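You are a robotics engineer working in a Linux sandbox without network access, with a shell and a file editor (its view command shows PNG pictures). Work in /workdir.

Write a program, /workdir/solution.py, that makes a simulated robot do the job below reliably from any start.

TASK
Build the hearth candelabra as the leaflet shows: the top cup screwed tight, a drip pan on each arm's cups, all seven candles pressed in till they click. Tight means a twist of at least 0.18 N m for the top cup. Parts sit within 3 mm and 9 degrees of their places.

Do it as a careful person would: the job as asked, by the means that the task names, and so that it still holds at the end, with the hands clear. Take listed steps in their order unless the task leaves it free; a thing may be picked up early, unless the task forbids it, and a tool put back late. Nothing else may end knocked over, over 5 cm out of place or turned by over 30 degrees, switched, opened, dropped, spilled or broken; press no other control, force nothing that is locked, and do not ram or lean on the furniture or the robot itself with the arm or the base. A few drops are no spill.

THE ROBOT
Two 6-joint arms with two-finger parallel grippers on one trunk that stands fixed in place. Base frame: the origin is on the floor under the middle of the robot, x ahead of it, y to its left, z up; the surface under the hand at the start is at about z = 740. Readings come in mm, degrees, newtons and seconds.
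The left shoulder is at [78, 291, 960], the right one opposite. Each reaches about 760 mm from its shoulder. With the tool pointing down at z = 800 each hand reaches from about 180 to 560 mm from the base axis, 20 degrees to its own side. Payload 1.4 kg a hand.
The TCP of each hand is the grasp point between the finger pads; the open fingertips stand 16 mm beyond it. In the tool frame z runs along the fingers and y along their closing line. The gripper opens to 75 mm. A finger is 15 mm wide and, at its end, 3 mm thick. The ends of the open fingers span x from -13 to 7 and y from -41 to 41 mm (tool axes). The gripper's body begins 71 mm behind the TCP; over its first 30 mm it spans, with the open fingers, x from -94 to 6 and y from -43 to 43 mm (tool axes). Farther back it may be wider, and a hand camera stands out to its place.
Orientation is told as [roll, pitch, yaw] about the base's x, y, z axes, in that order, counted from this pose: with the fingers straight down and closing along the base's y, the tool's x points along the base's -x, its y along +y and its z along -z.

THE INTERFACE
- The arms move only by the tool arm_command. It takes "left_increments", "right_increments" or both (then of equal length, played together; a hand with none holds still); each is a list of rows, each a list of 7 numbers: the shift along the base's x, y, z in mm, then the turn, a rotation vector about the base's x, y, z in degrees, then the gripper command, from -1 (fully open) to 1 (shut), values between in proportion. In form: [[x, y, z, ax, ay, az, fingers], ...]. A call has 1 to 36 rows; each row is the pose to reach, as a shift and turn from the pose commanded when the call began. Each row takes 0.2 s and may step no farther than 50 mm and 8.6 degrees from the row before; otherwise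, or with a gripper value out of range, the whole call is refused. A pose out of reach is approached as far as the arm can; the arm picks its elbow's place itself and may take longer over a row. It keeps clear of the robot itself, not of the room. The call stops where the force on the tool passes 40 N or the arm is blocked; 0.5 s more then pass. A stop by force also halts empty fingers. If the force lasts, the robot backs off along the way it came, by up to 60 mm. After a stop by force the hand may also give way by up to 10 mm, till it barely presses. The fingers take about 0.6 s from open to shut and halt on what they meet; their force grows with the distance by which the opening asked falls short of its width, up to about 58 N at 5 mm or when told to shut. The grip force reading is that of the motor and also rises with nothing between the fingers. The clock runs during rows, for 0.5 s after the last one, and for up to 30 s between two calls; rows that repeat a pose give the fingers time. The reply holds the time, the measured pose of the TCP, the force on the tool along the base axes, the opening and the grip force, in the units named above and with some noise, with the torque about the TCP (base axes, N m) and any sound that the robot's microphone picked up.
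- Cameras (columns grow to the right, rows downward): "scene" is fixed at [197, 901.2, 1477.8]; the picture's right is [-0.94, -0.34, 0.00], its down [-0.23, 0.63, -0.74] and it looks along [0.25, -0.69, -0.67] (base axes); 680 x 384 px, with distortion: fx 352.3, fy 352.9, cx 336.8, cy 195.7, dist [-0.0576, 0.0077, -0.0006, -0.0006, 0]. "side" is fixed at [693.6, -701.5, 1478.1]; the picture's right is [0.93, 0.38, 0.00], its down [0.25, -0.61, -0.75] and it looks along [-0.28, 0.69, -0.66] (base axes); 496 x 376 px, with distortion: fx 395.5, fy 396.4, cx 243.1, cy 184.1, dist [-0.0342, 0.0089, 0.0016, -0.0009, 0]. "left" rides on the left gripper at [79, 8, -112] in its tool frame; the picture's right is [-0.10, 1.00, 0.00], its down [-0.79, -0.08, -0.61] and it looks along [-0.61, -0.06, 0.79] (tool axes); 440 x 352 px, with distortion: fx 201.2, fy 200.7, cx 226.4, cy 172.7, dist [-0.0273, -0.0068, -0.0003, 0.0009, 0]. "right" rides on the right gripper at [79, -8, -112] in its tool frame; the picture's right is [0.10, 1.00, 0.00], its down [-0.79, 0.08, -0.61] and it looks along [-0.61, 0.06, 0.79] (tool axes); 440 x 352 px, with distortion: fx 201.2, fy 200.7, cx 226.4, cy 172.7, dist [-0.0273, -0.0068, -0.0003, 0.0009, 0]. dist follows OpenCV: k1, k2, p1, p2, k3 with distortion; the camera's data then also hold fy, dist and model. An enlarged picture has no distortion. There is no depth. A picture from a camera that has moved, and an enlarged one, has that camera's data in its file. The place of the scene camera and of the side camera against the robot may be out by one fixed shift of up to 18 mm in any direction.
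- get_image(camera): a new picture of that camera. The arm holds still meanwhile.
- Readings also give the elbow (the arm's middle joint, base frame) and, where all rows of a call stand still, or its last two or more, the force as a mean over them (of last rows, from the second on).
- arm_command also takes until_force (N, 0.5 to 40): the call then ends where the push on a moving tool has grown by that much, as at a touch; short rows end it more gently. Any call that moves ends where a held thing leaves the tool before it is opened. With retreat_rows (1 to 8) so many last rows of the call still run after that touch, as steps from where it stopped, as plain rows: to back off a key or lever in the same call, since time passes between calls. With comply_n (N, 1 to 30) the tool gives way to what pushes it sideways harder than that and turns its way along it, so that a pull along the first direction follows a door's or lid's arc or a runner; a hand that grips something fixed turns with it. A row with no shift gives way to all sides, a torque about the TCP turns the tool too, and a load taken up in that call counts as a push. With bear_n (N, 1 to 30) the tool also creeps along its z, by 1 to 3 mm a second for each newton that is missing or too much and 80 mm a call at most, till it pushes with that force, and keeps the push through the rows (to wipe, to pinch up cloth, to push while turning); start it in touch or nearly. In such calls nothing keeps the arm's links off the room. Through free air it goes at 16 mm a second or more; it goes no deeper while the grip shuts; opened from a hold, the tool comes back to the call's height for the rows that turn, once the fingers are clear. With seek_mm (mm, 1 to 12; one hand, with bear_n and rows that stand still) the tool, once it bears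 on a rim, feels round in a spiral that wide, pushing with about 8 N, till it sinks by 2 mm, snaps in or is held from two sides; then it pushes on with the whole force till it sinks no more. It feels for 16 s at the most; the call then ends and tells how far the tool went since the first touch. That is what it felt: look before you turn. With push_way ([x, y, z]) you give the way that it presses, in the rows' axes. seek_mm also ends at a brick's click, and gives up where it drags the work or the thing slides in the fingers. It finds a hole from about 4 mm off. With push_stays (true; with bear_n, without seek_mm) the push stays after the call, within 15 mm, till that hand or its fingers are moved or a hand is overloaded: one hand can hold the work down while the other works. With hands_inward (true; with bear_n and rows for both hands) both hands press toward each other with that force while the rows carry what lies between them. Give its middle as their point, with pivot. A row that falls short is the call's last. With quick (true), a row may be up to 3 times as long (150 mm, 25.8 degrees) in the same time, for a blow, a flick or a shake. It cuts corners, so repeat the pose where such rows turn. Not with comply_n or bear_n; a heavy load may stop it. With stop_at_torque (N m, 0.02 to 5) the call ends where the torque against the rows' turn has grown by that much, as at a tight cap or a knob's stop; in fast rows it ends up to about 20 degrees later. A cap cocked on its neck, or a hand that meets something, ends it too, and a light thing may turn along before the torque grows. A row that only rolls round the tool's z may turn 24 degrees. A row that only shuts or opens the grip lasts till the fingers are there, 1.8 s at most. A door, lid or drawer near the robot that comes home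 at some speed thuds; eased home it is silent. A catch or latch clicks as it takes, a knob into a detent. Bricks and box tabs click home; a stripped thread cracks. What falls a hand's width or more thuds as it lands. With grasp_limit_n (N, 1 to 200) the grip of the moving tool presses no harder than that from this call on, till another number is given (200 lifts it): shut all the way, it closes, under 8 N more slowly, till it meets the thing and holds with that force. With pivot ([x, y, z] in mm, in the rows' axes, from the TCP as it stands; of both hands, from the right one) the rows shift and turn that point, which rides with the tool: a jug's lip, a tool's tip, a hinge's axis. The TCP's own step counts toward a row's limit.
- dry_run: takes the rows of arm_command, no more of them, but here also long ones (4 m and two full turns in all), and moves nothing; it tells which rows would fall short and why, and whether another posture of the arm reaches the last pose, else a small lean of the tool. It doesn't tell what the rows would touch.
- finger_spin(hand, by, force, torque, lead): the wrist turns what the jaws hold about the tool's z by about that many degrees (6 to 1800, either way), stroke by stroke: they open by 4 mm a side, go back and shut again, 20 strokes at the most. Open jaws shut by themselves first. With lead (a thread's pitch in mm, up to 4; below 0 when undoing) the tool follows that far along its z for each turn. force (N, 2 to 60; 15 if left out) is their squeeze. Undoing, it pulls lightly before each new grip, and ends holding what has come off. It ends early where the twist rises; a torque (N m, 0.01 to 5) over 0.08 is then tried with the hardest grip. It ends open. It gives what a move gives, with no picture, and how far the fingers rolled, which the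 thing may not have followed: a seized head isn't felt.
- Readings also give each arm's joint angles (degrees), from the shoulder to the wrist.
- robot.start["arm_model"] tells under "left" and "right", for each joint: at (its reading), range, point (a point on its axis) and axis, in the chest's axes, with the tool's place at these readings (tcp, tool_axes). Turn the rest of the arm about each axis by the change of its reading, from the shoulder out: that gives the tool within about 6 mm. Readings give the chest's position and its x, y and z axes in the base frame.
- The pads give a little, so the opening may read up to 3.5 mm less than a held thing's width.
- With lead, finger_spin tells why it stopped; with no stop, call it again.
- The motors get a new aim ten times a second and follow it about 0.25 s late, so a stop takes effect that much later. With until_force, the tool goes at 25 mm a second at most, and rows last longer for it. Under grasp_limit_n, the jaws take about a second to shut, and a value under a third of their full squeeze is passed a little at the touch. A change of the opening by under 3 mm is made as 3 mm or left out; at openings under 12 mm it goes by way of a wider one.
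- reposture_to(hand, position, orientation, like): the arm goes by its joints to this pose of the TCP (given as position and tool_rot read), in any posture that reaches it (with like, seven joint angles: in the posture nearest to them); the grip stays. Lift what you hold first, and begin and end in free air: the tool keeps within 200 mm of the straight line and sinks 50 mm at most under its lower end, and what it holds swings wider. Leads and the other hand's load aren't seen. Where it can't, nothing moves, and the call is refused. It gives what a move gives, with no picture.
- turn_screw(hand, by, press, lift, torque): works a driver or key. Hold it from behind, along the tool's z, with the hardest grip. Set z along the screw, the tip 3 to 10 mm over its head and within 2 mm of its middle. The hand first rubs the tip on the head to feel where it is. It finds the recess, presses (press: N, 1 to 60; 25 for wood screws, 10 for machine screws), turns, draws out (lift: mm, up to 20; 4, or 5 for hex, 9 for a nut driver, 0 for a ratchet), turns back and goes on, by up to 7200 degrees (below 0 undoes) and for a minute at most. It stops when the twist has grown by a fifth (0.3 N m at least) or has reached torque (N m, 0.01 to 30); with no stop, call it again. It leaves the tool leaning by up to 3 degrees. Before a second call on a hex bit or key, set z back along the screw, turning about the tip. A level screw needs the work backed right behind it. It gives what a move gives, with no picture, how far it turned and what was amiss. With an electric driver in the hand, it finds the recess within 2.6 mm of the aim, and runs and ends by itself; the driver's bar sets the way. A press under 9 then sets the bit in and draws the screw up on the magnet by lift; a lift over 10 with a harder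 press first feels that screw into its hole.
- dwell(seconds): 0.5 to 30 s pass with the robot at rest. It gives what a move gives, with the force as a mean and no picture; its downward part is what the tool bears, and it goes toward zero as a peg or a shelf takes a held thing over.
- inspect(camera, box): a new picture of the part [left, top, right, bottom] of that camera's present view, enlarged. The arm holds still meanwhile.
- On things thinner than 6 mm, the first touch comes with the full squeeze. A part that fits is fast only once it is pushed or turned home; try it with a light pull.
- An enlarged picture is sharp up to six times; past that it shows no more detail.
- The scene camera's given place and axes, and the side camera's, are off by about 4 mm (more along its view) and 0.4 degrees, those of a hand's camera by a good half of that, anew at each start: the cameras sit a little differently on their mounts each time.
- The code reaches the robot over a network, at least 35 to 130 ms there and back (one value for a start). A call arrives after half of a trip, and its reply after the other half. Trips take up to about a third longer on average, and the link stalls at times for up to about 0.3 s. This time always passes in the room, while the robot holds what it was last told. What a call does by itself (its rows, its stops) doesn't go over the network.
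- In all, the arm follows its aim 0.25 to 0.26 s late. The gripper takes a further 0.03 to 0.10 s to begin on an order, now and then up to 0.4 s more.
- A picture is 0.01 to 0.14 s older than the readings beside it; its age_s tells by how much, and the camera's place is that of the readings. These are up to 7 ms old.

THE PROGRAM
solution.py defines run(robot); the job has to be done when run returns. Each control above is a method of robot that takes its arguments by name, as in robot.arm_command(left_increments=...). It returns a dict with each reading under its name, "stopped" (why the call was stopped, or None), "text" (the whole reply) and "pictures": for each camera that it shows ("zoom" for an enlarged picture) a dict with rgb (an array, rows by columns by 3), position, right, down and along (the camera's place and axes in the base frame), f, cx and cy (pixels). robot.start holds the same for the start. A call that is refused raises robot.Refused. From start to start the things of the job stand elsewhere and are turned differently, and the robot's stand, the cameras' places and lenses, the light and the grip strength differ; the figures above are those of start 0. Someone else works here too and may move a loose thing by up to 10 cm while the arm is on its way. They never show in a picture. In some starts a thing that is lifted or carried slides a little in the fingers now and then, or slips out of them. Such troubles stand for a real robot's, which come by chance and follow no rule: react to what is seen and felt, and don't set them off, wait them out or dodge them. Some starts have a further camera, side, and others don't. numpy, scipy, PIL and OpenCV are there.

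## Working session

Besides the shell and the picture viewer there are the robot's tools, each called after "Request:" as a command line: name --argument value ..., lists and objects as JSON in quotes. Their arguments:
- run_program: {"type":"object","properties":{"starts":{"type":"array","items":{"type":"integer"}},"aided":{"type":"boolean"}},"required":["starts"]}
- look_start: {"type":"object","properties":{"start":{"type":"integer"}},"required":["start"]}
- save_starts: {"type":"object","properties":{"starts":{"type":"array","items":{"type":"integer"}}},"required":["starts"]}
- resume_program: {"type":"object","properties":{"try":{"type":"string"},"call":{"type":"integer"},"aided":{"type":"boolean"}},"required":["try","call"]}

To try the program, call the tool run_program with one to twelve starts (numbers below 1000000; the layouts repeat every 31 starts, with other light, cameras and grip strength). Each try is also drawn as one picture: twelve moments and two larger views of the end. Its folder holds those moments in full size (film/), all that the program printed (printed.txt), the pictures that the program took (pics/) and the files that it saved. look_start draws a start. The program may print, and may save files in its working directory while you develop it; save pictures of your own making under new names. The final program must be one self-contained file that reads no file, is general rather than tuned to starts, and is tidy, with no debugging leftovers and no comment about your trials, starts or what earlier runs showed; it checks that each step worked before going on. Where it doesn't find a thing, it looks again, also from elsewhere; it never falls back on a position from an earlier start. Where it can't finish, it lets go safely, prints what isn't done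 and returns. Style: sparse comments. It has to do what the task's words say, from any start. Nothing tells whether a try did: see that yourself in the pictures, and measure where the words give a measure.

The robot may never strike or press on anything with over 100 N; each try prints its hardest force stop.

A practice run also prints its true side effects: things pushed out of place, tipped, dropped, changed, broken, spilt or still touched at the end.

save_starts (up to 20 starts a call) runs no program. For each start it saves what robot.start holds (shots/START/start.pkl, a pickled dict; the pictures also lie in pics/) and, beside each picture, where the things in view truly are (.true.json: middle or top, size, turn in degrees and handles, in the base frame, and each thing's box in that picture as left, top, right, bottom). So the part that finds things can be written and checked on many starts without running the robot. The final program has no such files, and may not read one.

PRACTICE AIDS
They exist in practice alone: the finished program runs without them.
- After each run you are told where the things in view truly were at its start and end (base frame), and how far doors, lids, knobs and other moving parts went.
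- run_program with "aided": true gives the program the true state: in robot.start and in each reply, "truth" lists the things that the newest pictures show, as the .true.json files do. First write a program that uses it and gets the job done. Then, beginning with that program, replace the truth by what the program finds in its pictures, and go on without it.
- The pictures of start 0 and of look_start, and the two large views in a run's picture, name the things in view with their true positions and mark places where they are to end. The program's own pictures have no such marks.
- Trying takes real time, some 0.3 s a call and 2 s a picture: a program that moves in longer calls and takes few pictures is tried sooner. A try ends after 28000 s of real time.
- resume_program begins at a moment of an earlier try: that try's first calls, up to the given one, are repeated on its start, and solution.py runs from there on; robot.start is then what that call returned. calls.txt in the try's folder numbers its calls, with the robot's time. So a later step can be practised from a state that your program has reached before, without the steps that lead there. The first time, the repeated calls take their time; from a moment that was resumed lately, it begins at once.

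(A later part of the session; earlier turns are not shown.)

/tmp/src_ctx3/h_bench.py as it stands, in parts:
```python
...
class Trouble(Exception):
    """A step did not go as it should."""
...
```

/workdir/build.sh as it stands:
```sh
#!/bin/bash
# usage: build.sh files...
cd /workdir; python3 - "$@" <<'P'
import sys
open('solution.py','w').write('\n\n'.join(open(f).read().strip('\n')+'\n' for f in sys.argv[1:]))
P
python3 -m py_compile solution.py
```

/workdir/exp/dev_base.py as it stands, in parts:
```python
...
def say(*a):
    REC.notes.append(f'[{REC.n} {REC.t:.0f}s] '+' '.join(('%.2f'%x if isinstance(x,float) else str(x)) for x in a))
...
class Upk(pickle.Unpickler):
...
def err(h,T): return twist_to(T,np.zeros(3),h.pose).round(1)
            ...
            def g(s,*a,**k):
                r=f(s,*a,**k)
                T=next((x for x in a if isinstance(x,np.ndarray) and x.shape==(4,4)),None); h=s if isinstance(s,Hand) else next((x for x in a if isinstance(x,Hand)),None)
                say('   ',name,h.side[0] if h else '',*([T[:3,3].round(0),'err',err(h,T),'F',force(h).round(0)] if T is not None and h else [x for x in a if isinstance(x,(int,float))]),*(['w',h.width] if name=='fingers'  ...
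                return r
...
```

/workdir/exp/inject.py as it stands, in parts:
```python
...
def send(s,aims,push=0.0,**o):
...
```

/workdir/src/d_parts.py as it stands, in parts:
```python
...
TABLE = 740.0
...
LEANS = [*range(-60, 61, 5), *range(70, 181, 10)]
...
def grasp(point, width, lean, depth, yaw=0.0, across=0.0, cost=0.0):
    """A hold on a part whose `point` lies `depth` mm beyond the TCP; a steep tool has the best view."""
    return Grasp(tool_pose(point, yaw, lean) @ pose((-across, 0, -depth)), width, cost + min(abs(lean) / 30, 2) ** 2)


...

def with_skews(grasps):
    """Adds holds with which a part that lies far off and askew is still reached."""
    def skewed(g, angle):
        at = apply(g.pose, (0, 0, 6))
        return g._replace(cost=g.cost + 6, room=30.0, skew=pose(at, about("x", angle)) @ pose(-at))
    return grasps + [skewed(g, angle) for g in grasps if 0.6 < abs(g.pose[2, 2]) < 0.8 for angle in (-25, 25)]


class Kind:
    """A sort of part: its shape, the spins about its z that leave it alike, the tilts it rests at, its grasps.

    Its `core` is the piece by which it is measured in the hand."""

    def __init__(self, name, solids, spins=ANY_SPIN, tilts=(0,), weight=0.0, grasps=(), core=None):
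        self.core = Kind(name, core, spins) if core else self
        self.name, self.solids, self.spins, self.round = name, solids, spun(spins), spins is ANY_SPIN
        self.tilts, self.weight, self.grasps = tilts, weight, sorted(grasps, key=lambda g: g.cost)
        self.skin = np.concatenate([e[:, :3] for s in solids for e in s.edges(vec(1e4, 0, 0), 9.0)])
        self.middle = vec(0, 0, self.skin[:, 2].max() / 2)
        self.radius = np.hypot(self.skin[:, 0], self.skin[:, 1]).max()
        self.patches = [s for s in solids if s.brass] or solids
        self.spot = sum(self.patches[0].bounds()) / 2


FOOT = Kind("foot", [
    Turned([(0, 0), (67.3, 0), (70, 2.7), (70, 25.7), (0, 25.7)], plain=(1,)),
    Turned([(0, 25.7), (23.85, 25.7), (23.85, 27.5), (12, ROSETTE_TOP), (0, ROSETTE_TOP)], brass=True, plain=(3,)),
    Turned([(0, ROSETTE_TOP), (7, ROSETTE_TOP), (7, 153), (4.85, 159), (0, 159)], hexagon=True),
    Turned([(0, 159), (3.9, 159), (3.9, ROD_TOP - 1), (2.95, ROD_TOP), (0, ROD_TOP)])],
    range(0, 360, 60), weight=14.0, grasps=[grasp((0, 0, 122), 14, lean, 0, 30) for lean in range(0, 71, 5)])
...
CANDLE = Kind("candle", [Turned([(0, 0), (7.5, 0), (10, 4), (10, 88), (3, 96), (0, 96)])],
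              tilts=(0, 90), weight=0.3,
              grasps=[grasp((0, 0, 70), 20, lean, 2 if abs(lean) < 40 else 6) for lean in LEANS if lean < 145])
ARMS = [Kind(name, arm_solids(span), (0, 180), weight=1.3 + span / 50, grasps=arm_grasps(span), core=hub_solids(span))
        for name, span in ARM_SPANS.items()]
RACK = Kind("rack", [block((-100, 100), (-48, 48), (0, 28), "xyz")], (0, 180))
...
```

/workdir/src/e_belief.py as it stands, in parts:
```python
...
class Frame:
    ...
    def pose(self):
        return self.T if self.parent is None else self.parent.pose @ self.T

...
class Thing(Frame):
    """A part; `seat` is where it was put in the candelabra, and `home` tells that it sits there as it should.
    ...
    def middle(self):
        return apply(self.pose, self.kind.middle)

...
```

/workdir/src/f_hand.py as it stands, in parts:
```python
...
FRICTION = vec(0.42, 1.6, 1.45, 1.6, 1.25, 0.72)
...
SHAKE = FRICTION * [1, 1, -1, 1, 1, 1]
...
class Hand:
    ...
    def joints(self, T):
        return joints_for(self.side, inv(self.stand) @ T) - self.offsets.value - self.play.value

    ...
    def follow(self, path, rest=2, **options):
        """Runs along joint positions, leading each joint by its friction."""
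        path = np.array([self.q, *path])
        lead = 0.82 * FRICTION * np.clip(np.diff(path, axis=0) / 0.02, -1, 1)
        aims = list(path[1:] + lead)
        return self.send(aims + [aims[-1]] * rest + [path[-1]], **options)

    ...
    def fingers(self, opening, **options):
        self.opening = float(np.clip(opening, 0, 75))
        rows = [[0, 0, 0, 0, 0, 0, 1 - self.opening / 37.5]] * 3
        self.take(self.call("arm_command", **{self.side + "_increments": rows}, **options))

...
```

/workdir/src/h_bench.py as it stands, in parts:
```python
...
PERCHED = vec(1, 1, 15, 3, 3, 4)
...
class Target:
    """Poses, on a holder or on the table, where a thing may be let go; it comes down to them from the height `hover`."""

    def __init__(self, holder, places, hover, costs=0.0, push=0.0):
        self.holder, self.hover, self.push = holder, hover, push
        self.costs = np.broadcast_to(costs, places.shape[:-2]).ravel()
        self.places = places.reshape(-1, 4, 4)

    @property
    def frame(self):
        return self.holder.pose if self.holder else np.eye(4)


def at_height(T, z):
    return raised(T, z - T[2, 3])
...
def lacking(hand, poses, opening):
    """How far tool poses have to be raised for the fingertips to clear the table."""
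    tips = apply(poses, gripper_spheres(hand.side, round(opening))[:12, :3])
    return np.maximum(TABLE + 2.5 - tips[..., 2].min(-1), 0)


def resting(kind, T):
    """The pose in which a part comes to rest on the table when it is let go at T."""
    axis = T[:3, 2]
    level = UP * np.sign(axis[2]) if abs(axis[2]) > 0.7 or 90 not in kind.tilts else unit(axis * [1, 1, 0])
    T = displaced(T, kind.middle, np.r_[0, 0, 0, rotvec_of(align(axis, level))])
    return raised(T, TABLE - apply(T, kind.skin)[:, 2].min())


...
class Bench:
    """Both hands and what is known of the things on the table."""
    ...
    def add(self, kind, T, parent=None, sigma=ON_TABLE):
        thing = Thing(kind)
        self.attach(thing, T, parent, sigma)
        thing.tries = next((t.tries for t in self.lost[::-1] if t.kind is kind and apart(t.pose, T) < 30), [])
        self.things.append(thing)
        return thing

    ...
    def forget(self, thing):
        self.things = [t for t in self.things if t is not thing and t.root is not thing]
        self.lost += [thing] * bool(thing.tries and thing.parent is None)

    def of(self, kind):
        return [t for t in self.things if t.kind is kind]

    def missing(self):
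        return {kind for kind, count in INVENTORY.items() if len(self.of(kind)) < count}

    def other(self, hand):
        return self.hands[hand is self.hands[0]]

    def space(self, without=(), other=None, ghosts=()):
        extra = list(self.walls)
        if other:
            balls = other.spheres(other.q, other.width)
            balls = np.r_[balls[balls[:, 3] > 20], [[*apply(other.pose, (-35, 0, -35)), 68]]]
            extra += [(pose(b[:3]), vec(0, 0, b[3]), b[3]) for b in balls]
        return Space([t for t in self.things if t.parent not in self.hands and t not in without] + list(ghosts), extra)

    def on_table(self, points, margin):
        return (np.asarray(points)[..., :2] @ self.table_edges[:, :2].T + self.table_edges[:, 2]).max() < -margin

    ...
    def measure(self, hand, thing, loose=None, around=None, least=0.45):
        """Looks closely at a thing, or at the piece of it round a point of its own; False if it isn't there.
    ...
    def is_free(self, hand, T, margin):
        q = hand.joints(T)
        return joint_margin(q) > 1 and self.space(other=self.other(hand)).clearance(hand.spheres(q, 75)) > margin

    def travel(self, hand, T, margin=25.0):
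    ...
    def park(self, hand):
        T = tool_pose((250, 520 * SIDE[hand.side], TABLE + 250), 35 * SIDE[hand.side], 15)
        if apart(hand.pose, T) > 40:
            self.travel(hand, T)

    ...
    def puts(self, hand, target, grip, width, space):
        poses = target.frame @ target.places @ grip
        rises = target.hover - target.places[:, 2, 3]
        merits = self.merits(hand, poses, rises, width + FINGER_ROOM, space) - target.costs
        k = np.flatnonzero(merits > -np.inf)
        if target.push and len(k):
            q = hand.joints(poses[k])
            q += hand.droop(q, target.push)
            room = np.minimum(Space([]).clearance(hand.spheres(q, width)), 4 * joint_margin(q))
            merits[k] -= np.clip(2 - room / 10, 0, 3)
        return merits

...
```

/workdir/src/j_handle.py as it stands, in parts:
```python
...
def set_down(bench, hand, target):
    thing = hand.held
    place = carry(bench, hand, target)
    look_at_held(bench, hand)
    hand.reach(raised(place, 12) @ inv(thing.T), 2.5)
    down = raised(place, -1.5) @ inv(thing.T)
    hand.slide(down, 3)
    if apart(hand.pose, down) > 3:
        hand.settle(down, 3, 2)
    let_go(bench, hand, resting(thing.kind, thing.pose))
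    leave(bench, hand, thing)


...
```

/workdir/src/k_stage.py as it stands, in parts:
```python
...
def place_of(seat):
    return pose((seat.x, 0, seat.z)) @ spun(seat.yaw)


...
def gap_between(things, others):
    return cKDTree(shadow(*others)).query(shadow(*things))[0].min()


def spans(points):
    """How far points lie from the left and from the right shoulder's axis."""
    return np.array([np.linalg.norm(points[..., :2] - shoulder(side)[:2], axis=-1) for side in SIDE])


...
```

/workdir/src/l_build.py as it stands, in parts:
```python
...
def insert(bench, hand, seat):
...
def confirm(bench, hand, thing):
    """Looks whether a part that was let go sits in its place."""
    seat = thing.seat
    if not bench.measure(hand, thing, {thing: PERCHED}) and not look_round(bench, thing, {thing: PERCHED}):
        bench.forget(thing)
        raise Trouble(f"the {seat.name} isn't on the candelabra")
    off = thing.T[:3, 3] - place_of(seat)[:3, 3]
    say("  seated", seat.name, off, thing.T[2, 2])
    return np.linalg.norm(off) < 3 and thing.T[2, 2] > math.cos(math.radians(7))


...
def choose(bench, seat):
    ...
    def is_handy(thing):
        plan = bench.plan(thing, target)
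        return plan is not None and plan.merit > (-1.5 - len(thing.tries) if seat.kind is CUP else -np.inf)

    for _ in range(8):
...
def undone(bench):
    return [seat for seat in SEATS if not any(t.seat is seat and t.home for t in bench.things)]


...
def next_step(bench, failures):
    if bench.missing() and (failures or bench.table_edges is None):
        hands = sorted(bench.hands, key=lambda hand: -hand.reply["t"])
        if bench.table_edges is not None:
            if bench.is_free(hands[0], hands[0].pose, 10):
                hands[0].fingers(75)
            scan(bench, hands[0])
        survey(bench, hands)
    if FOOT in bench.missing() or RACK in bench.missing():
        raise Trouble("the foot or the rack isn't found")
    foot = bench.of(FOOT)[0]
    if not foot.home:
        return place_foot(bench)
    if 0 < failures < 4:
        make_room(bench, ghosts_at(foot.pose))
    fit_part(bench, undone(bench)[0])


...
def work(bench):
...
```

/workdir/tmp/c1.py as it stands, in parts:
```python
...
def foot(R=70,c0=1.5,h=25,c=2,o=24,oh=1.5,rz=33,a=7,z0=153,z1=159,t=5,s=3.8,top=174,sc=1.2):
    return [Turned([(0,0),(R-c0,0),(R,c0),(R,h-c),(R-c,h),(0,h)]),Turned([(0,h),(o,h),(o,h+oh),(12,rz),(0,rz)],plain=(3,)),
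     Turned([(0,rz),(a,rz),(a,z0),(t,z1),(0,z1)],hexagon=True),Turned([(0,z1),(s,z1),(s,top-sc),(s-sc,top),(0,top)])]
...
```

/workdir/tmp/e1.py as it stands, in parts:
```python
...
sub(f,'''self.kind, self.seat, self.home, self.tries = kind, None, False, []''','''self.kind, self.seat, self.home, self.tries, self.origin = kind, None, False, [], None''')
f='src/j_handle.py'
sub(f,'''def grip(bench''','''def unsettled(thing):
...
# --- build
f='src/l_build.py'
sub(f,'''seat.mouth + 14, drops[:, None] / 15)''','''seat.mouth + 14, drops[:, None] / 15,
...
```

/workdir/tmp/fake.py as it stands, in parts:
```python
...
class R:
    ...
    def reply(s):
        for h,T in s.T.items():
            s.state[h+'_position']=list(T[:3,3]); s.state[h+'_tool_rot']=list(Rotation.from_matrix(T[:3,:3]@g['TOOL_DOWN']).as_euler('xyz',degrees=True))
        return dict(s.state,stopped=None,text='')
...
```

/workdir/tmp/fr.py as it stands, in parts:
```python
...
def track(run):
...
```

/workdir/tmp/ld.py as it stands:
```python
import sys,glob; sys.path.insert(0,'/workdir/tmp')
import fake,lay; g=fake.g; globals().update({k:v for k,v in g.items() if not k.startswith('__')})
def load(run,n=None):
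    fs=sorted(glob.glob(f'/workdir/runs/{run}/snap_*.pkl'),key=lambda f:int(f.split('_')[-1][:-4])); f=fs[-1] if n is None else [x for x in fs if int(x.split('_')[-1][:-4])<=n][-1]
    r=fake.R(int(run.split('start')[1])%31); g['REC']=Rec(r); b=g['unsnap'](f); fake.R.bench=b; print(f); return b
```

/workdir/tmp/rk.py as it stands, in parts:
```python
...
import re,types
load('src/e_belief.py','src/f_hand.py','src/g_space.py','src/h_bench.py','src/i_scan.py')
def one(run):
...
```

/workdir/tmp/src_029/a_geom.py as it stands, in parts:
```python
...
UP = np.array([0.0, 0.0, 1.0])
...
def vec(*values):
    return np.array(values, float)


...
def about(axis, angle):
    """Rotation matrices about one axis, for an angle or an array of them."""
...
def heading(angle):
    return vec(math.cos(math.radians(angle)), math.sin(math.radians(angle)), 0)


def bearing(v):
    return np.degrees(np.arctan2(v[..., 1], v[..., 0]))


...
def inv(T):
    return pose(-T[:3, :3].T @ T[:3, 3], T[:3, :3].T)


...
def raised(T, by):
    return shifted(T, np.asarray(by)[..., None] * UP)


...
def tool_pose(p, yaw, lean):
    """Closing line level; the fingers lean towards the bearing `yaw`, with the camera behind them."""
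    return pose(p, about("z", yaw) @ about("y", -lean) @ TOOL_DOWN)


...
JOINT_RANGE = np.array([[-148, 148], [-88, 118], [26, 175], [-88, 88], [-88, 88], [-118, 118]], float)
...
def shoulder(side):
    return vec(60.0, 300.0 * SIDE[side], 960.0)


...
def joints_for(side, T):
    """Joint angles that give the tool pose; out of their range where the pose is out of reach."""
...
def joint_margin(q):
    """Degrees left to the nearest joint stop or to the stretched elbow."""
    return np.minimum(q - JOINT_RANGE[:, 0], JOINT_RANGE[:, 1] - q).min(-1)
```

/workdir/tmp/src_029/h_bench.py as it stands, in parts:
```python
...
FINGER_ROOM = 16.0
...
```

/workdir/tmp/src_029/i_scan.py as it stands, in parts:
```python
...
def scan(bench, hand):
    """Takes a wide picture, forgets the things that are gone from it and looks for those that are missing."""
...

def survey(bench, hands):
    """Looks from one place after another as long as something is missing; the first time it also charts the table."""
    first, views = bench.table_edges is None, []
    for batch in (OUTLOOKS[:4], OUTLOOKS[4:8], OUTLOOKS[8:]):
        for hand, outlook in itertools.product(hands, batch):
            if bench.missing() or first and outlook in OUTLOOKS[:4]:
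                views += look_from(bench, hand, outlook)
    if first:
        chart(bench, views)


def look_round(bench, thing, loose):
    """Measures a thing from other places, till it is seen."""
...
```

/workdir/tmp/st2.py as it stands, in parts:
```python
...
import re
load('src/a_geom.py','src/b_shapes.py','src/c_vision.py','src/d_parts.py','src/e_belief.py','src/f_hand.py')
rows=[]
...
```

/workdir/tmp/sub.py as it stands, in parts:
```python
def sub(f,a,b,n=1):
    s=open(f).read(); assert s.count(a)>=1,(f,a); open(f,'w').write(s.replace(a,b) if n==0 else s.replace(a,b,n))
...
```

```bash
cd /workdir/tmp && export OMP_NUM_THREADS=1 OPENBLAS_NUM_THREADS=1 && cat > fr2.py <<'P'
from fr import *
np.set_printoptions(precision=2,suppress=True,linewidth=200)
def show(run,a,b):
    for c in track('/workdir/runs/'+run):
        if a<=c['n']<=b: print(c['n'],c['h'][0],len(c['A']),'aim',c['A'][-1],'q-aim',c['q1']-c['A'][-1],'F',c['F'])
if __name__=='__main__':
  show('033_start301',657,665); show('033_start301',835,837); print(); show('033_start302',89,94); print(); show('033_start301',181,186)
P
python3 fr2.py 2>/dev/null
```

```text
657 l 30 aim [-65.36  66.53  40.56  69.4    0.62 -91.65] q-aim [ 0.1  -0.57  0.25 -0.17 -0.18  0.77] F [ 1.3 -2.4  0.4]
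660 l 5 aim [-65.61  67.44  40.7   68.39   0.55 -91.21] q-aim [ 0.26  0.05 -0.55  0.27 -0.11  0.23] F [ 2.3 -2.7  0.2]
661 l 17 aim [-65.61  67.43  40.69  68.39   0.55 -91.21] q-aim [ 0.07  1.31 -1.01  1.09  0.11  0.03] F [-0.4  0.6 -0.6]
662 l 17 aim [-65.66  66.86  41.38  67.85   0.5  -91.22] q-aim [-0.03  0.51  1.86 -0.46 -0.04  0.09] F [ 0.4 -1.1 -1. ]
663 l 10 aim [-65.69  69.11  43.37  63.13   0.56 -91.2 ] q-aim [ 0.07 -0.19  0.07  0.21 -0.03  0.18] F [-2.1  3.8  0. ]
664 l 17 aim [-65.69  69.11  43.37  63.13   0.56 -91.2 ] q-aim [-0.03  0.71 -0.01  0.29 -0.02  0.18] F [ 0.4  1.4 -0.7]
665 l 17 aim [-65.68  69.07  43.76  63.     0.57 -91.26] q-aim [-0.04  0.03 -0.18 -0.09 -0.05  0.24] F [-2.2  3.2 -0.2]
835 l 5 aim [-23.88  74.78  29.12  42.79   0.01  -2.96] q-aim [ 0.09  0.35 -1.49  0.78  0.03 -0.29] F [-2.1  1.2  0. ]
836 l 17 aim [-23.88  74.79  29.13  42.82   0.01  -2.96] q-aim [ 0.04  0.1   1.22 -0.32 -0.01 -0.05] F [ 1.5 -0.7 -0.3]
837 l 17 aim [-23.91  74.84  28.63  43.03   0.01  -2.93] q-aim [ 0.1   0.6  -2.99  1.04  0.02 -0.18] F [-0.6  0.3 -0.2]

89 r 5 aim [63.94 63.28 48.3  65.95  0.33 -4.01] q-aim [-0.09 -0.06  1.06 -0.34 -0.36 -0.04] F [ 0.3 -0.9 -1.1]
90 r 17 aim [63.92 63.28 48.31 65.92  0.31 -4.01] q-aim [-0.05  0.22  0.98 -0.24  0.08 -0.06] F [-0.3 -0.5 -0.2]
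91 r 17 aim [63.93 63.31 47.83 66.07  0.26 -3.98] q-aim [-0.08  0.11 -0.64  0.1   0.02 -0.07] F [0.1 0.4 0.2]
92 r 13 aim [64.   65.7  51.23 60.81  0.27 -4.02] q-aim [ 0.04 -0.08  1.08  0.14 -0.05 -0.12] F [-2.  -3.6  0.1]
93 r 17 aim [63.99 65.71 51.23 60.79  0.27 -4.01] q-aim [ 0.11  0.01 -0.44  0.26  0.06 -0.09] F [-1.9 -2.7 -0.2]
94 r 17 aim [63.91 65.8  51.42 60.66  0.25 -3.99] q-aim [0.07 0.62 0.04 0.14 0.06 0.02] F [-0.1  1.   0. ]

181 l 4 aim [ 59.97  62.3   57.74  71.03 -12.7   45.03] q-aim [-0.03 -0.57  0.62  0.01 -0.02 -0.45] F [-1.6 -2.9 -0.3]
182 l 17 aim [ 59.97  62.31  57.75  71.   -12.69  45.03] q-aim [-0.09  0.45  0.14  0.11  0.03 -0.14] F [-0.2 -0.8  0.2]
183 l 17 aim [ 60.04  62.11  57.75  70.94 -12.67  45.09] q-aim [ 0.02  0.59 -0.91 -0.08 -0.05  0.  ] F [-0.7 -1.6 -0.6]
184 l 12 aim [ 60.07  65.11  59.62  66.48 -12.61  45.01] q-aim [-0.08 -0.13  0.23  0.35 -0.   -0.01] F [-1.8 -1.8 -0.3]
185 l 17 aim [ 60.07  65.12  59.62  66.45 -12.61  45.01] q-aim [-0.12  0.53  0.4   0.36  0.09  0.04] F [0.7 0.8 0.1]
186 l 17 aim [ 60.13  65.07  59.23  66.26 -12.65  44.97] q-aim [-0.01  0.36  0.95 -0.02 -0.05  0.05] F [ 2.   1.7 -0.2]
```

```bash
cd /workdir && cat tmp/sub.py; cat tmp/fake.py | head -60; cat tmp/rehearse.py
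```

```text
def sub(f,a,b,n=1):
    s=open(f).read(); assert s.count(a)>=1,(f,a); open(f,'w').write(s.replace(a,b) if n==0 else s.replace(a,b,n))
def cut(f,a,b,new):
    s=open(f).read(); i=s.index(a); j=s.index(b,i+1) if b else len(s); open(f,'w').write(s[:i]+new+s[j:])
"""A crude offline robot: kinematics only, with perfect sight, to catch plain errors before a real run."""
import pickle,sys,numpy as np,os,traceback
from scipy.spatial.transform import Rotation
os.makedirs('/tmp/fake',exist_ok=True); os.chdir('/tmp/fake')
g={'__name__':'sol'}; exec(compile(open('/workdir/solution.py').read(),'solution.py','exec'),g)
g['Bench'].measure=lambda *a,**k:True
g['Bench'].calibrate=lambda *a,**k:True
g['FRICTION']*=0; g['SHAKE']*=0; g['BIAS_LIMIT']*=0; g['SAG']*=0; g['STIFFNESS']*=1e6
_grip=g['grip']
def grip(b,thing,plan): R.w=plan.grasp.width; return _grip(b,thing,plan)
g['grip']=grip
g['scan']=lambda *a:[]
_st=g['stroke']
def stroke(hand,foot,z,start,**k):
    R.w=27; r=_st(hand,foot,z,start,**k); R.bench.of(g['CUP'])[0].T[2,3]=162; return r
g['stroke']=stroke
_un=g['unsnap']
def unsnap(p):
    b=_un(p)
    for h in b.hands: R.me.T[h.side]=h.command.copy(); h.bias*=0
    R.me.start.update(R.me.reply())
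    return b
g['unsnap']=unsnap
class R:
    w=0
    class Refused(Exception): pass
    def __init__(s,n):
        R.me=s; s.start=pickle.load(open(f'/workdir/shots/{n}/start.pkl','rb')); s.start['truth']=[]; s.state={k:v for k,v in s.start.items() if k!='pictures'}; s.T={h:g['reading'](s.start,h) for h in g['SIDE']}
    def reply(s):
        for h,T in s.T.items():
            s.state[h+'_position']=list(T[:3,3]); s.state[h+'_tool_rot']=list(Rotation.from_matrix(T[:3,:3]@g['TOOL_DOWN']).as_euler('xyz',degrees=True))
        return dict(s.state,stopped=None,text='')
    def arm_command(s,**k):
        for h in s.T:
            if h+'_increments' in k:
                r=k[h+'_increments'][-1]; s.T[h]=g['pose'](s.T[h][:3,3]+r[:3],g['turn'](r[3:6])@s.T[h][:3,:3]); s.state[h+'_gripper_width']=(1-r[6])*37.5 or R.w-1
        return dict(s.reply(),heard='snap',stopped='torque' if 'stop_at_torque' in k else None,text='' if all(g['joint_margin'](g['joints_for'](h,T))>-1.5 for h,T in s.T.items()) else 'out of reach',left_wrist_torque=[0,0,1],right_wrist_torque=[0,0,1])
    def reposture_to(s,**k): return s.reply()
    dwell=finger_spin=reposture_to
    def get_image(s,camera): return {'pictures':{camera:s.start['pictures'][camera]}}
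    def inspect(s,camera,box): return {'pictures':{'zoom':s.start['pictures'][camera]}}
if __name__=='__main__': g['run'](R(int(sys.argv[1]) if len(sys.argv)>1 else 0))
"""offline rehearsal of the whole job with perfect sight: rehearse.py n..."""
import sys,time; sys.path.insert(0,'/workdir/tmp')
import fake,lay,pickle; g=fake.g; np=g['np']
g['snap']=lambda *a:None
def rehearse(n,show=False):
    r=fake.R(n%31); R=g['REC']=g['Rec'](r); b=g['Bench'](R); g['from_truth'](b,n); fake.R.bench=b; t0=time.time()
    if n>=31:
        rng=np.random.default_rng(n); d=rng.normal(0,18,2)
        b.table_edges[:,2]-=b.table_edges[:,:2]@d
        for t in b.things:
            if t.parent is None: t.T=g['displaced'](t.T,t.kind.middle,np.r_[d+rng.normal(0,3,2),0,0,0,rng.uniform(-180,180) if t.kind in(g['CUP'],g['FOOT']) else rng.normal(0,2)])
    e=b.table_edges[:,2]; b.walls=[(g['pose']((e[0]+470,(e[1]-e[2])/2+40,740),g['about']('y',20))@g['pose']((150,0,0)),g['vec'](150,190,260),0.0)]
    before=pickle.loads(pickle.dumps([(t.kind.name,t.pose) for t in b.things])); kinds={k.name:k for k in g['KINDS_ALL']}
    import io,contextlib; out=io.StringIO()
    with contextlib.redirect_stdout(out): g['work'](b)
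    N=R.notes; open(f'/tmp/fake/notes{n}.txt','w').write('\n'.join(N))
    moves=[x.split('MOVE ')[1].split(' [')[0] for x in N if 'MOVE' in x]; worst=sorted((float(x.split()[-2]),x.split('FIT ')[1].split(' [')[0],x.split()[-1]) for x in N if '] FIT' in x)[:2]
    f=b.of(g['FOOT'])[0].pose
    print(n,out.getvalue().strip()[:90],f[:2,3].round(),round(g['bearing'](f[:3,0])),'moves',len(moves),[m for m in moves if m not in('drip pan','sleeve','foot')],worst,{x.split('TROUBLE')[1] for x in N if 'TROUBLE' in x} or '','%.0fs'%(time.time()-t0),flush=True)
    return lay.plan_view(g,[g['Thing'](kinds[k],T) for k,T in before],n,extra=g['ghosts_at'](f)[:14])
if __name__=='__main__':
    from multiprocessing import Pool
    ns=[int(a) for a in sys.argv[1:]] if len(sys.argv)!=3 else range(int(sys.argv[1]),int(sys.argv[2]))
    with Pool(2) as p: lay.grid(p.map(rehearse,ns,1),4)
```

```bash
cd /workdir && cp -r src tmp/src_033 && cat > tmp/e5.py <<'P'
import sys; sys.path.insert(0,'/workdir/tmp')
from sub import *
sub('src/h_bench.py','''        poses = target.frame @ target.places @ grip
        rises = target.hover - target.places[:, 2, 3]
        merits = self.merits(hand, poses, rises, width + FINGER_ROOM, space) - target.costs
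''','''        poses = target.frame @ target.places @ grip
        lacks, rises = lacking(hand, poses, width + FINGER_ROOM), target.hover - target.places[:, 2, 3]
        merits = self.merits(hand, raised(poses, lacks), rises, width + FINGER_ROOM, space) - target.costs
        merits = np.where(lacks < 7, merits - lacks / 4, -np.inf)
''')
sub('src/j_handle.py','''    down = raised(place, -1.5) @ inv(thing.T)
''','''    down = raised(place, -1.5) @ inv(thing.T)
    down = raised(down, max(lacking(hand, down, hand.width) - 3, 0))
''')
sub('src/l_build.py','''    if bench.missing() and (failures or bench.table_edges is None):
        hands = sorted(bench.hands, key=lambda hand: -hand.reply["t"])
        if bench.table_edges is not None:
            if bench.is_free(hands[0], hands[0].pose, 10):
                hands[0].fingers(75)
            scan(bench, hands[0])
        survey(bench, hands)
''','''    if failures or bench.table_edges is None:
        hands = sorted(bench.hands, key=lambda hand: -hand.reply["t"])
        if bench.table_edges is not None:
            look_back(bench, hands[0])
        survey(bench, hands)
''')
sub('src/i_scan.py','''def survey(bench, hands):''','''def look_back(bench, hand):
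    """Scans the place where a hand has been at work."""
    T = raised(hand.pose, np.clip(TABLE + 170 - hand.pose[2, 3], 0, 90))
    with contextlib.suppress(Trouble):
        if bench.is_free(hand, T, 20):
            bench.travel(hand, T)
            hand.fingers(75)
    scan(bench, hand)


def survey(bench, hands):''')
P
python3 tmp/e5.py && ./build.sh src/*.py exp/dev_base.py && cat > tmp/lc.py <<'P'
"""lying candle coverage: lc.py RUN"""
from ld import *
import time
def setup(run):
    b=load(run)
    for t in b.of(CANDLE):
        if t.seat is None: b.forget(t)
    for h in b.hands: h.held=None
    return b
def attempt(b,T,seat=None):
    t=b.add(CANDLE,T); log=[]
    def move(bench,thing,target):
        plan=bench.plan(thing,target); grip=inv(thing.pose@plan.spin)@plan.take
        m=bench.puts(plan.hand,target,grip,plan.grasp.width,bench.space([thing])); thing.T=resting(thing.kind,target.places[m.argmax()]); thing.parent=None
        log.append((plan.hand.side[0],round(plan.merit,1),thing.middle.round(),round(thing.pose[2,2])))
    g['move']=move
    keep=list(b.things)
    try: plan,_=g['choose'](b,seat or undone(b)[0]); log.append((plan.hand.side[0],round(plan.merit,1))); ok=True
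    except Trouble: ok=False
    b.things=[x for x in keep if x is not t]
    return ok,log
def lying(x,y,yaw): return resting(CANDLE,pose((x,y,750),about('z',yaw)@about('y',90))@pose(-CANDLE.middle))
if __name__=='__main__':
    b=setup(sys.argv[1]); x,y=map(float,sys.argv[2:4])
    for yaw in range(0,360,45):
        t0=time.time(); T=lying(x,y,yaw); p=b.plan(Thing(CANDLE,T)); print(yaw,p and (p.hand.side[0],round(p.merit,1)),attempt(b,T),'%.0fs'%(time.time()-t0),flush=True)
P
cd tmp && export OMP_NUM_THREADS=1 OPENBLAS_NUM_THREADS=1 && python3 lc.py 033_start301 502 121
```

```text
/workdir/runs/033_start301/snap_1162.pkl
0 ('l', np.float64(-4.3)) (True, [('l', np.float64(-4.3), array([400., 260., 750.]), 0), ('l', np.float64(-4.3))]) 1s
45 ('l', np.float64(-4.1)) (True, [('l', np.float64(-4.4))]) 0s
90 ('l', np.float64(-2.1)) (True, [('l', np.float64(-2.4))]) 0s
135 ('l', np.float64(-4.8)) (True, [('l', np.float64(-5.0))]) 0s
180 None (False, []) 27s
225 ('l', np.float64(-4.9)) (True, [('l', np.float64(-5.1), array([400., 260., 750.]), 0), ('l', np.float64(-4.3))]) 3s
270 ('l', np.float64(-4.1)) (True, [('l', np.float64(-4.5))]) 0s
315 ('l', np.float64(-4.0)) (True, [('l', np.float64(-4.2), array([400., 260., 750.]), 0), ('l', np.float64(-4.3))]) 1s
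```

```bash
cd /workdir/tmp && cat > lc2.py <<'P'
from lc import *
from multiprocessing import Pool
def one(run):
    b=setup(run); rng=np.random.default_rng(1); rack,foot=b.of(RACK)[0],b.of(FOOT)[0]; res=[]
    while len(res)<int(sys.argv[1]):
        k=rng.random()**2*0.7; p=rack.middle*(1-k)+foot.middle*k+rng.normal(0,75,3); T=lying(p[0],p[1],rng.uniform(0,360)); t=Thing(CANDLE,T)
        if gap_between([t],[rack,foot])<2 or not b.on_table(p,30) or p[0]>rack.middle[0]+110: continue
        t0=time.time(); can=b.plan(t) is not None; ok,log=attempt(b,T) if can else (False,[]); res.append(ok)
        if not ok: print(run,p[:2].round(),round(bearing(T[:3,2])),'take',can,'gaps',round(gap_between([t],[rack])),round(gap_between([t],[x for x in b.things if x.root is foot])),'reach',spans(p).round(),'%.0fs'%(time.time()-t0),flush=True)
    return np.mean(res)
with Pool(2) as p: print(p.map(one,['033_start301','033_start304','033_start306','033_start307'],1))
P
export OMP_NUM_THREADS=1 OPENBLAS_NUM_THREADS=1; time python3 lc2.py 25 | grep -v snap_
```

```text
033_start301 [427.  41.] -14 take False gaps 44 0 reach [449. 501.] 0s
033_start304 [ 595. -186.] 112 take False gaps 2 166 reach [722. 547.] 0s
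033_start304 [461. -52.] -14 take False gaps 109 0 reach [534. 472.] 0s
033_start304 [ 475. -189.] -11 take False gaps 3 99 reach [641. 430.] 0s
033_start301 [448. -48.] 170 take False gaps 7 5 reach [521. 463.] 0s
033_start301 [419.  -6.] -68 take False gaps 43 0 reach [471. 464.] 0s
033_start304 [ 515. -239.] -109 take False gaps 2 158 reach [706. 459.] 0s
033_start304 [ 634. -308.] 161 take False gaps 2 276 reach [836. 574.] 0s
033_start304 [ 579. -192.] -4 take False gaps 3 156 reach [715. 530.] 0s
033_start304 [ 435. -156.] 137 take False gaps 19 47 reach [591. 402.] 0s
033_start304 [530. -51.] 6 take False gaps 96 50 reach [587. 532.] 0s
033_start304 [ 394. -170.] 161 take False gaps 53 46 reach [577. 358.] 0s
033_start304 [347. -98.] -140 take False gaps 157 1 reach [490. 351.] 0s
033_start304 [ 536. -273.] 57 take False gaps 2 209 reach [745. 476.] 0s
033_start306 [ 495. -164.] 10 take False gaps 2 111 reach [636. 456.] 0s
033_start306 [452. -35.] -14 take False gaps 95 0 reach [516. 474.] 0s
033_start301 [382. -78.] -180 take False gaps 52 1 reach [497. 391.] 0s
033_start301 [408. -67.] 54 take False gaps 45 6 reach [506. 419.] 0s
033_start301 [457. -60.] 45 take False gaps 3 29 reach [536. 464.] 0s
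033_start301 [384. -88.] -57 take False gaps 68 0 reach [505. 387.] 0s
033_start301 [ 347. -101.] -172 take False gaps 87 10 reach [493. 350.] 0s
033_start301 [402. -64.] 137 take False gaps 40 0 reach [499. 415.] 0s
033_start301 [496.  43.] 6 take False gaps 47 26 reach [506. 555.] 0s
033_start301 [355. -61.] 161 take False gaps 80 0 reach [467. 380.] 0s
033_start301 [306. -99.] -158 take False gaps 129 6 reach [469. 318.] 0s
033_start301 [ 549. -181.] -96 take False gaps 3 164 reach [686. 503.] 0s
033_start306 [ 652. -261.] -148 take False gaps 2 292 reach [816. 594.] 0s
033_start301 [313. -37.] 43 take False gaps 136 1 reach [421. 365.] 0s
033_start301 [ 458. -187.] 95 take False gaps 10 90 reach [629. 414.] 0s
033_start306 [ 426. -139.] 137 take False gaps 55 45 reach [572. 400.] 0s
033_start306 [521. -33.] 6 take False gaps 97 41 reach [569. 533.] 0s
033_start306 [ 383. -152.] 161 take False gaps 90 35 reach [556. 355.] 0s
033_start306 [ 338. -213.] -158 take False gaps 133 94 reach [584. 292.] 0s
033_start301 [474. -51.] -126 take False gaps 3 48 reach [543. 483.] 0s
033_start306 [341. -81.] -140 take False gaps 163 0 reach [474. 356.] 0s
033_start306 [ 340. -122.] 43 take False gaps 153 18 reach [507. 331.] 0s
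033_start306 [ 491. -302.] 95 take False gaps 8 209 reach [740. 431.] 0s
033_start307 [434. 152.] -14 take False gaps 50 0 reach [402. 586.] 0s
033_start307 [465.  50.] 22 take False gaps 3 18 reach [476. 536.] 0s
033_start307 [451.  54.] 170 take False gaps 5 1 reach [462. 528.] 0s
033_start307 [621. -34.] -148 take False gaps 2 203 reach [653. 621.] 0s
033_start307 [424. 102.] -68 take False gaps 42 1 reach [414. 543.] 0s
033_start307 [389.  32.] -180 take False gaps 50 2 reach [424. 468.] 0s
033_start307 [351.   4.] -172 take False gaps 86 29 reach [415. 421.] 0s
033_start307 [408.  47.] 137 take False gaps 38 0 reach [431. 491.] 0s
033_start307 [ 510. -109.] 103 take False gaps 2 147 reach [608. 489.] 0s
033_start307 [503. 153.] 6 take False gaps 53 19 reach [466. 633.] 0s
033_start307 [361.  47.] 161 take False gaps 80 2 reach [393. 459.] 0s
033_start307 [310.   5.] -158 take False gaps 129 22 reach [386. 395.] 0s
033_start307 [318.  72.] 43 take False gaps 137 0 reach [344. 453.] 0s
033_start307 [462. -83.] 95 take False gaps 7 100 reach [555. 457.] 0s
033_start307 [454. -11.] 48 take False gaps 2 69 reach [502. 489.] 0s
033_start307 [453.  20.] 9 take False gaps 4 26 reach [482. 507.] 0s
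033_start307 [479.  57.] -126 take False gaps 2 47 reach [485. 550.] 0s
[np.float64(0.36), np.float64(0.56), np.float64(0.6), np.float64(0.32)]
real	0m22.813s
user	0m39.395s
sys	0m0.207s
```

```bash
cd /workdir && cat > tmp/e6.py <<'P'
import sys; sys.path.insert(0,'/workdir/tmp')
from sub import *
sub('src/d_parts.py','''              tilts=(0, 90), weight=0.3,
              grasps=[grasp((0, 0, 70), 20, lean, 2 if abs(lean) < 40 else 6) for lean in LEANS if lean < 145])
''','''              tilts=(0, 90), weight=0.3, grasps=candle_grasps())
''')
sub('src/d_parts.py','''class Kind:''','''def candle_grasps():
    """Holds near the tip, and others for a candle that lies close to something."""
    grasps = [grasp((0, 0, 70), 20, lean, 2 if abs(lean) < 40 else 6) for lean in LEANS if lean < 145]
    lying = [grasp((0, 0, z), 20, lean, 6, cost=1.5) for z in (15, 48, 84) for lean in (-60, 45, 60, 75, 90, 105, 120, 135)]
    return grasps + with_skews([g._replace(room=10.0) for g in lying], 0.0)


class Kind:''')
sub('src/d_parts.py','''def with_skews(grasps):''','''def with_skews(grasps, least=0.6):''')
sub('src/d_parts.py','''if 0.6 < abs(g.pose[2, 2]) < 0.8''','''if least < abs(g.pose[2, 2]) < 0.8''')
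sub('src/l_build.py','''    if not bench.measure(hand, thing, {thing: PERCHED}) and not look_round(bench, thing, {thing: PERCHED}):
        bench.forget(thing)
        raise Trouble(f"the {seat.name} isn't on the candelabra")
    off = thing.T[:3, 3] - place_of(seat)[:3, 3]
''','''    seen = bench.measure(hand, thing, {thing: PERCHED}) or look_round(bench, thing, {thing: PERCHED})
    off = thing.T[:3, 3] - place_of(seat)[:3, 3]
    if not seen or off[2] < -8:
        bench.forget(thing)
        raise Trouble(f"the {seat.name} isn't on the candelabra")
''')
sub('src/l_build.py','''    else:
        plan = bench.plan(thing, target)
        say("REFIT"''','''    elif confirm(bench, bench.latest, thing) and seat.kind is not CANDLE:
        thing.home = True
        return
    else:
        plan = bench.plan(thing, target)
        say("REFIT"''')
sub('src/l_build.py','''        hands = sorted(bench.hands, key=lambda hand: -hand.reply["t"])
        if bench.table_edges is not None:
            look_back(bench, hands[0])
        survey(bench, hands)
''','''        if bench.table_edges is not None:
            look_back(bench, bench.latest)
        survey(bench, [bench.latest, bench.other(bench.latest)])
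''')
sub('src/h_bench.py','''    def other(self, hand):''','''    @property
    def latest(self):
        """The hand that moved last."""
        return max(self.hands, key=lambda hand: hand.reply["t"])

    def other(self, hand):''')
P
python3 tmp/e6.py && ./build.sh src/*.py exp/dev_base.py && cd tmp && export OMP_NUM_THREADS=1 OPENBLAS_NUM_THREADS=1 && python3 lc2.py 25 | grep -v snap_ | grep -v "take False"; cd .. && cat > exp/e19.py <<'P'
def main(robot):
    b=Bench(robot); h=b.hands[0]; b.park(b.hands[1]); rng=np.random.default_rng(0)
    G=vec(0.5,1.72,1.05,1.36,1.06,0.8); S=vec(1,1,-1,1,1,1)
    def sw(a,z,n,rows=2): return np.repeat(np.linspace(a,z,n)*(-1.0)**np.arange(n),rows)
    V={'now':[k*SHAKE for k in sw(1.4,.6,8)],'slow':[k*SHAKE for k in sw(1.4,.6,8,4)],'same':[k*FRICTION for k in sw(1.4,.6,8)],
       'fitF':[k*G*S for k in sw(1.35,.6,8)],'fit12':[k*G*S for k in sw(1.35,.45,14)],
       'seq':[k*G*S for k in sw(1.35,.7,7)]+[k*G*S*[1,0,1,1,1,1] for k in sw(1.35,.6,7)]}
    for r,lean in ((510,0),(600,35),(380,0)):
        T=tool_pose(shoulder('left')*[1,1,0]+r*heading(12)+(TABLE+(70 if r>500 else 70))*UP,12,lean); q=h.joints(T)
        b.travel(h,raised(T,0)); say('pose',r,lean,q)
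        for name,v in V.items():
            E,P=[],[]
            for i in range(7):
                h.bias*=0; h.follow([q+rng.normal(0,1,6)*[1,1.2,2,2,2,2]-[0,2,0,0,0,0],q]); h.send([q+d for d in v]+[q]); E.append(h.q-q); P.append(err(h,T)[:3])
            say(name,'mean',np.mean(E,0),'sd',np.std(E,0),'mm sd',np.std(P,0),'rms %.1f'%np.sqrt((np.array(P)**2).sum(1).mean()))
P
./build.sh src/*.py exp/dev_base.py exp/e19.py
```

```text
[np.float64(0.6), np.float64(0.84), np.float64(0.92), np.float64(0.56)]
```

Request:
run_program --starts '[301]' --aided true

```text
start 301: the program ran to its end; ended at 7 s after 2 calls; force stops 0; side effects: none; picture: runs/034_start301/film.png
truly, at the start (base frame, mm): candelabra foot middle [345.0, 197.0, 827.0], turned -90.0 degrees; brass sleeve middle [520.0, 137.0, 754.0], turned -156.0 degrees; long iron arm middle [446.0, 477.0, 760.0], turned 5.0 degrees; brass sleeve middle [483.0, 25.0, 754.0], turned -163.0 degrees; medium iron arm middle [448.0, 407.0, 760.0], turned 0.0 degrees; brass sleeve middle [338.0, 622.0, 754.0], turned -80.0 degrees; short iron arm middle [546.0, 604.0, 760.0], turned 11.0 degrees; drip pan middle [372.0, 45.0, 745.0], turned 16.0 degrees; drip pan middle [427.0, -298.0, 745.0], turned 40.0 degrees; drip pan middle [385.0, -63.0, 745.0], turned -119.0 degrees; drip pan middle [327.0, -147.0, 745.0], turned -18.0 degrees; drip pan middle [628.0, 56.0, 745.0], turned -165.0 degrees; drip pan middle [336.0, -333.0, 745.0], turned -31.0 degrees; top cup middle [633.0, 354.0, 756.0], turned -41.0 degrees; dinner candle middle [509.0, -36.0, 794.0], turned -93.0 degrees; dinner candle middle [506.0, -88.0, 794.0], turned -93.0 degrees
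truly, at the end (base frame, mm): candelabra foot middle [345.0, 197.0, 827.0], turned -90.0 degrees; brass sleeve middle [520.0, 137.0, 754.0], turned -156.0 degrees; long iron arm middle [446.0, 477.0, 760.0], turned 5.0 degrees; brass sleeve middle [483.0, 25.0, 754.0], turned -163.0 degrees; medium iron arm middle [448.0, 407.0, 760.0], turned 0.0 degrees; brass sleeve middle [338.0, 622.0, 754.0], turned -80.0 degrees; short iron arm middle [546.0, 604.0, 760.0], turned 11.0 degrees; drip pan middle [372.0, 45.0, 745.0], turned 16.0 degrees; drip pan middle [427.0, -298.0, 745.0], turned 40.0 degrees; drip pan middle [385.0, -63.0, 745.0], turned -119.0 degrees; drip pan middle [327.0, -147.0, 745.0], turned -18.0 degrees; drip pan middle [628.0, 56.0, 745.0], turned -165.0 degrees; drip pan middle [336.0, -333.0, 745.0], turned -31.0 degrees; top cup middle [633.0, 354.0, 756.0], turned -41.0 degrees; dinner candle middle [509.0, -36.0, 794.0], turned -93.0 degrees; dinner candle middle [506.0, -88.0, 794.0], turned -93.0 degrees
[2 7s] Traceback (most recent call last):
  File "solution.py", line 2337, in run
    try: main(REC)
         ~~~~^^^^^
  File "solution.py", line 2371, in main
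    b.travel(h,raised(T,0)); say('pose',r,lean,q)
    ~~~~~~~~^^^^^^^^^^^^^^^
  File "solution.py", line 2353, in g
    r=f(s,*a,**k)
  File "solution.py", line 1228, in travel
    raise Trouble("a pose is out of reach")
<run_path>.Trouble: a pose is out of reach

calls 2 real 3 cpu 0
```

```bash
cd /workdir && sed -i 's/((510,0),(600,35),(380,0))/((480,0),(585,35),(380,0))/' exp/e19.py && ./build.sh src/*.py exp/dev_base.py exp/e19.py && cd tmp && python3 - <<'P'
from ld import *
for r,lean in ((480,0),(585,35),(380,0)):
    T=tool_pose(shoulder('left')*[1,1,0]+r*heading(12)+(TABLE+70)*UP,12,lean); q=joints_for('left',T); print(q,joint_margin(q))
P
```

```text
[12.   72.68 28.42 78.9  -0.   -0.  ] 2.4170538794002034
[12.   56.99 63.29 24.72 -0.    0.  ] 37.29198935256217
[12.   41.67 87.16 51.17 -0.   -0.  ] 36.83411882080818
```

```bash
cd /workdir && sed -i 's/((480,0),(585,35),(380,0))/((470,0),(625,30),(380,0))/' exp/e19.py && ./build.sh src/*.py exp/dev_base.py exp/e19.py && cd tmp && python3 - <<'P'
from ld import *
for r,lean in ((470,0),(625,30),(380,0)):
    T=tool_pose(shoulder('left')*[1,1,0]+r*heading(12)+(TABLE+70)*UP,12,lean); q=joints_for('left',T); print(q,joint_margin(q))
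print(JOINT_RANGE)
P
sed -n '/^def joint_margin/,/^$/p' /workdir/src/a_geom.py
```

```text
[12.   66.55 40.57 72.88 -0.    0.  ] 14.568322568776523
[12.   80.94 14.47 54.58 -0.   -0.  ] -11.525778540292805
[12.   41.67 87.16 51.17 -0.   -0.  ] 36.83411882080818
[[-148.  148.]
 [ -88.  118.]
 [  26.  175.]
 [ -88.   88.]
 [ -88.   88.]
 [-118.  118.]]
def joint_margin(q):
    """Degrees left to the nearest joint stop or to the stretched elbow."""
    return np.minimum(q - JOINT_RANGE[:, 0], JOINT_RANGE[:, 1] - q).min(-1)
```

Request:
run_program --starts '[301]' --aided true

```text
start 301: the program ran to its end; ended at 309 s after 88 calls; force stops 0; side effects: none; picture: runs/035_start301/film.png
truly, at the start (base frame, mm): candelabra foot middle [345.0, 197.0, 827.0], turned -90.0 degrees; brass sleeve middle [520.0, 137.0, 754.0], turned -156.0 degrees; long iron arm middle [446.0, 477.0, 760.0], turned 5.0 degrees; brass sleeve middle [483.0, 25.0, 754.0], turned -163.0 degrees; medium iron arm middle [448.0, 407.0, 760.0], turned 0.0 degrees; brass sleeve middle [338.0, 622.0, 754.0], turned -80.0 degrees; short iron arm middle [546.0, 604.0, 760.0], turned 11.0 degrees; drip pan middle [372.0, 45.0, 745.0], turned 16.0 degrees; drip pan middle [427.0, -298.0, 745.0], turned 40.0 degrees; drip pan middle [385.0, -63.0, 745.0], turned -119.0 degrees; drip pan middle [327.0, -147.0, 745.0], turned -18.0 degrees; drip pan middle [628.0, 56.0, 745.0], turned -165.0 degrees; drip pan middle [336.0, -333.0, 745.0], turned -31.0 degrees; top cup middle [633.0, 354.0, 756.0], turned -41.0 degrees; dinner candle middle [509.0, -36.0, 794.0], turned -93.0 degrees; dinner candle middle [506.0, -88.0, 794.0], turned -93.0 degrees
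truly, at the end (base frame, mm): candelabra foot middle [345.0, 197.0, 827.0], turned -90.0 degrees; brass sleeve middle [520.0, 137.0, 754.0], turned -156.0 degrees; long iron arm middle [446.0, 477.0, 760.0], turned 5.0 degrees; brass sleeve middle [483.0, 25.0, 754.0], turned -163.0 degrees; medium iron arm middle [448.0, 407.0, 760.0], turned 0.0 degrees; brass sleeve middle [338.0, 622.0, 754.0], turned -80.0 degrees; short iron arm middle [546.0, 604.0, 760.0], turned 11.0 degrees; drip pan middle [372.0, 45.0, 745.0], turned 16.0 degrees; drip pan middle [427.0, -298.0, 745.0], turned 40.0 degrees; drip pan middle [385.0, -63.0, 745.0], turned -119.0 degrees; drip pan middle [327.0, -147.0, 745.0], turned -18.0 degrees; drip pan middle [628.0, 56.0, 745.0], turned -165.0 degrees; drip pan middle [336.0, -333.0, 745.0], turned -31.0 degrees; top cup middle [633.0, 354.0, 756.0], turned -41.0 degrees; dinner candle middle [509.0, -36.0, 794.0], turned -93.0 degrees; dinner candle middle [506.0, -88.0, 794.0], turned -93.0 degrees
[88 309s] Traceback (most recent call last):
  File "solution.py", line 2337, in run
    try: main(REC)
         ~~~~^^^^^
  File "solution.py", line 2371, in main
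    b.travel(h,raised(T,0)); say('pose',r,lean,q)
    ~~~~~~~~^^^^^^^^^^^^^^^
  File "solution.py", line 2353, in g
    r=f(s,*a,**k)
  File "solution.py", line 1228, in travel
    raise Trouble("a pose is out of reach")
<run_path>.Trouble: a pose is out of reach

calls 88 real 141 cpu 0
```

```bash
cd /workdir && grep -E "mean|pose" runs/035_start301/notes.txt | head -8 | cut -c1-200
```

```text
[4 13s] pose 470 0 [12.   66.55 40.57 72.88 -0.    0.  ]
[18 53s] now mean [-0.05  0.35 -0.06 -0.06 -0.    0.11] sd [0.12 0.48 0.8  0.36 0.05 0.09] mm sd [3.28 1.15 4.78] rms 6.4
[32 116s] slow mean [ 0.05  0.62 -0.54  0.32 -0.03 -0.04] sd [0.05 0.37 1.04 0.6  0.07 0.16] mm sd [2.1  0.75 2.96] rms 4.6
[46 156s] same mean [-0.    0.19 -0.7   0.11 -0.04  0.02] sd [0.14 0.38 0.52 0.48 0.07 0.17] mm sd [2.86 1.66 2.9 ] rms 5.0
[60 196s] fitF mean [-0.06  0.32 -0.31  0.09  0.    0.04] sd [0.09 0.47 1.52 0.57 0.05 0.11] mm sd [4.23 1.08 4.54] rms 6.4
[74 252s] fit12 mean [ 0.03  0.18 -0.27  0.06 -0.01 -0.06] sd [0.06 0.37 0.61 0.27 0.06 0.08] mm sd [2.7  1.12 3.42] rms 4.5
[88 309s] seq mean [ 0.06  0.36 -0.12 -0.1   0.03 -0.03] sd [0.07 0.49 0.57 0.22 0.07 0.1 ] mm sd [2.53 0.99 4.24] rms 5.6
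    b.travel(h,raised(T,0)); say('pose',r,lean,q)
```

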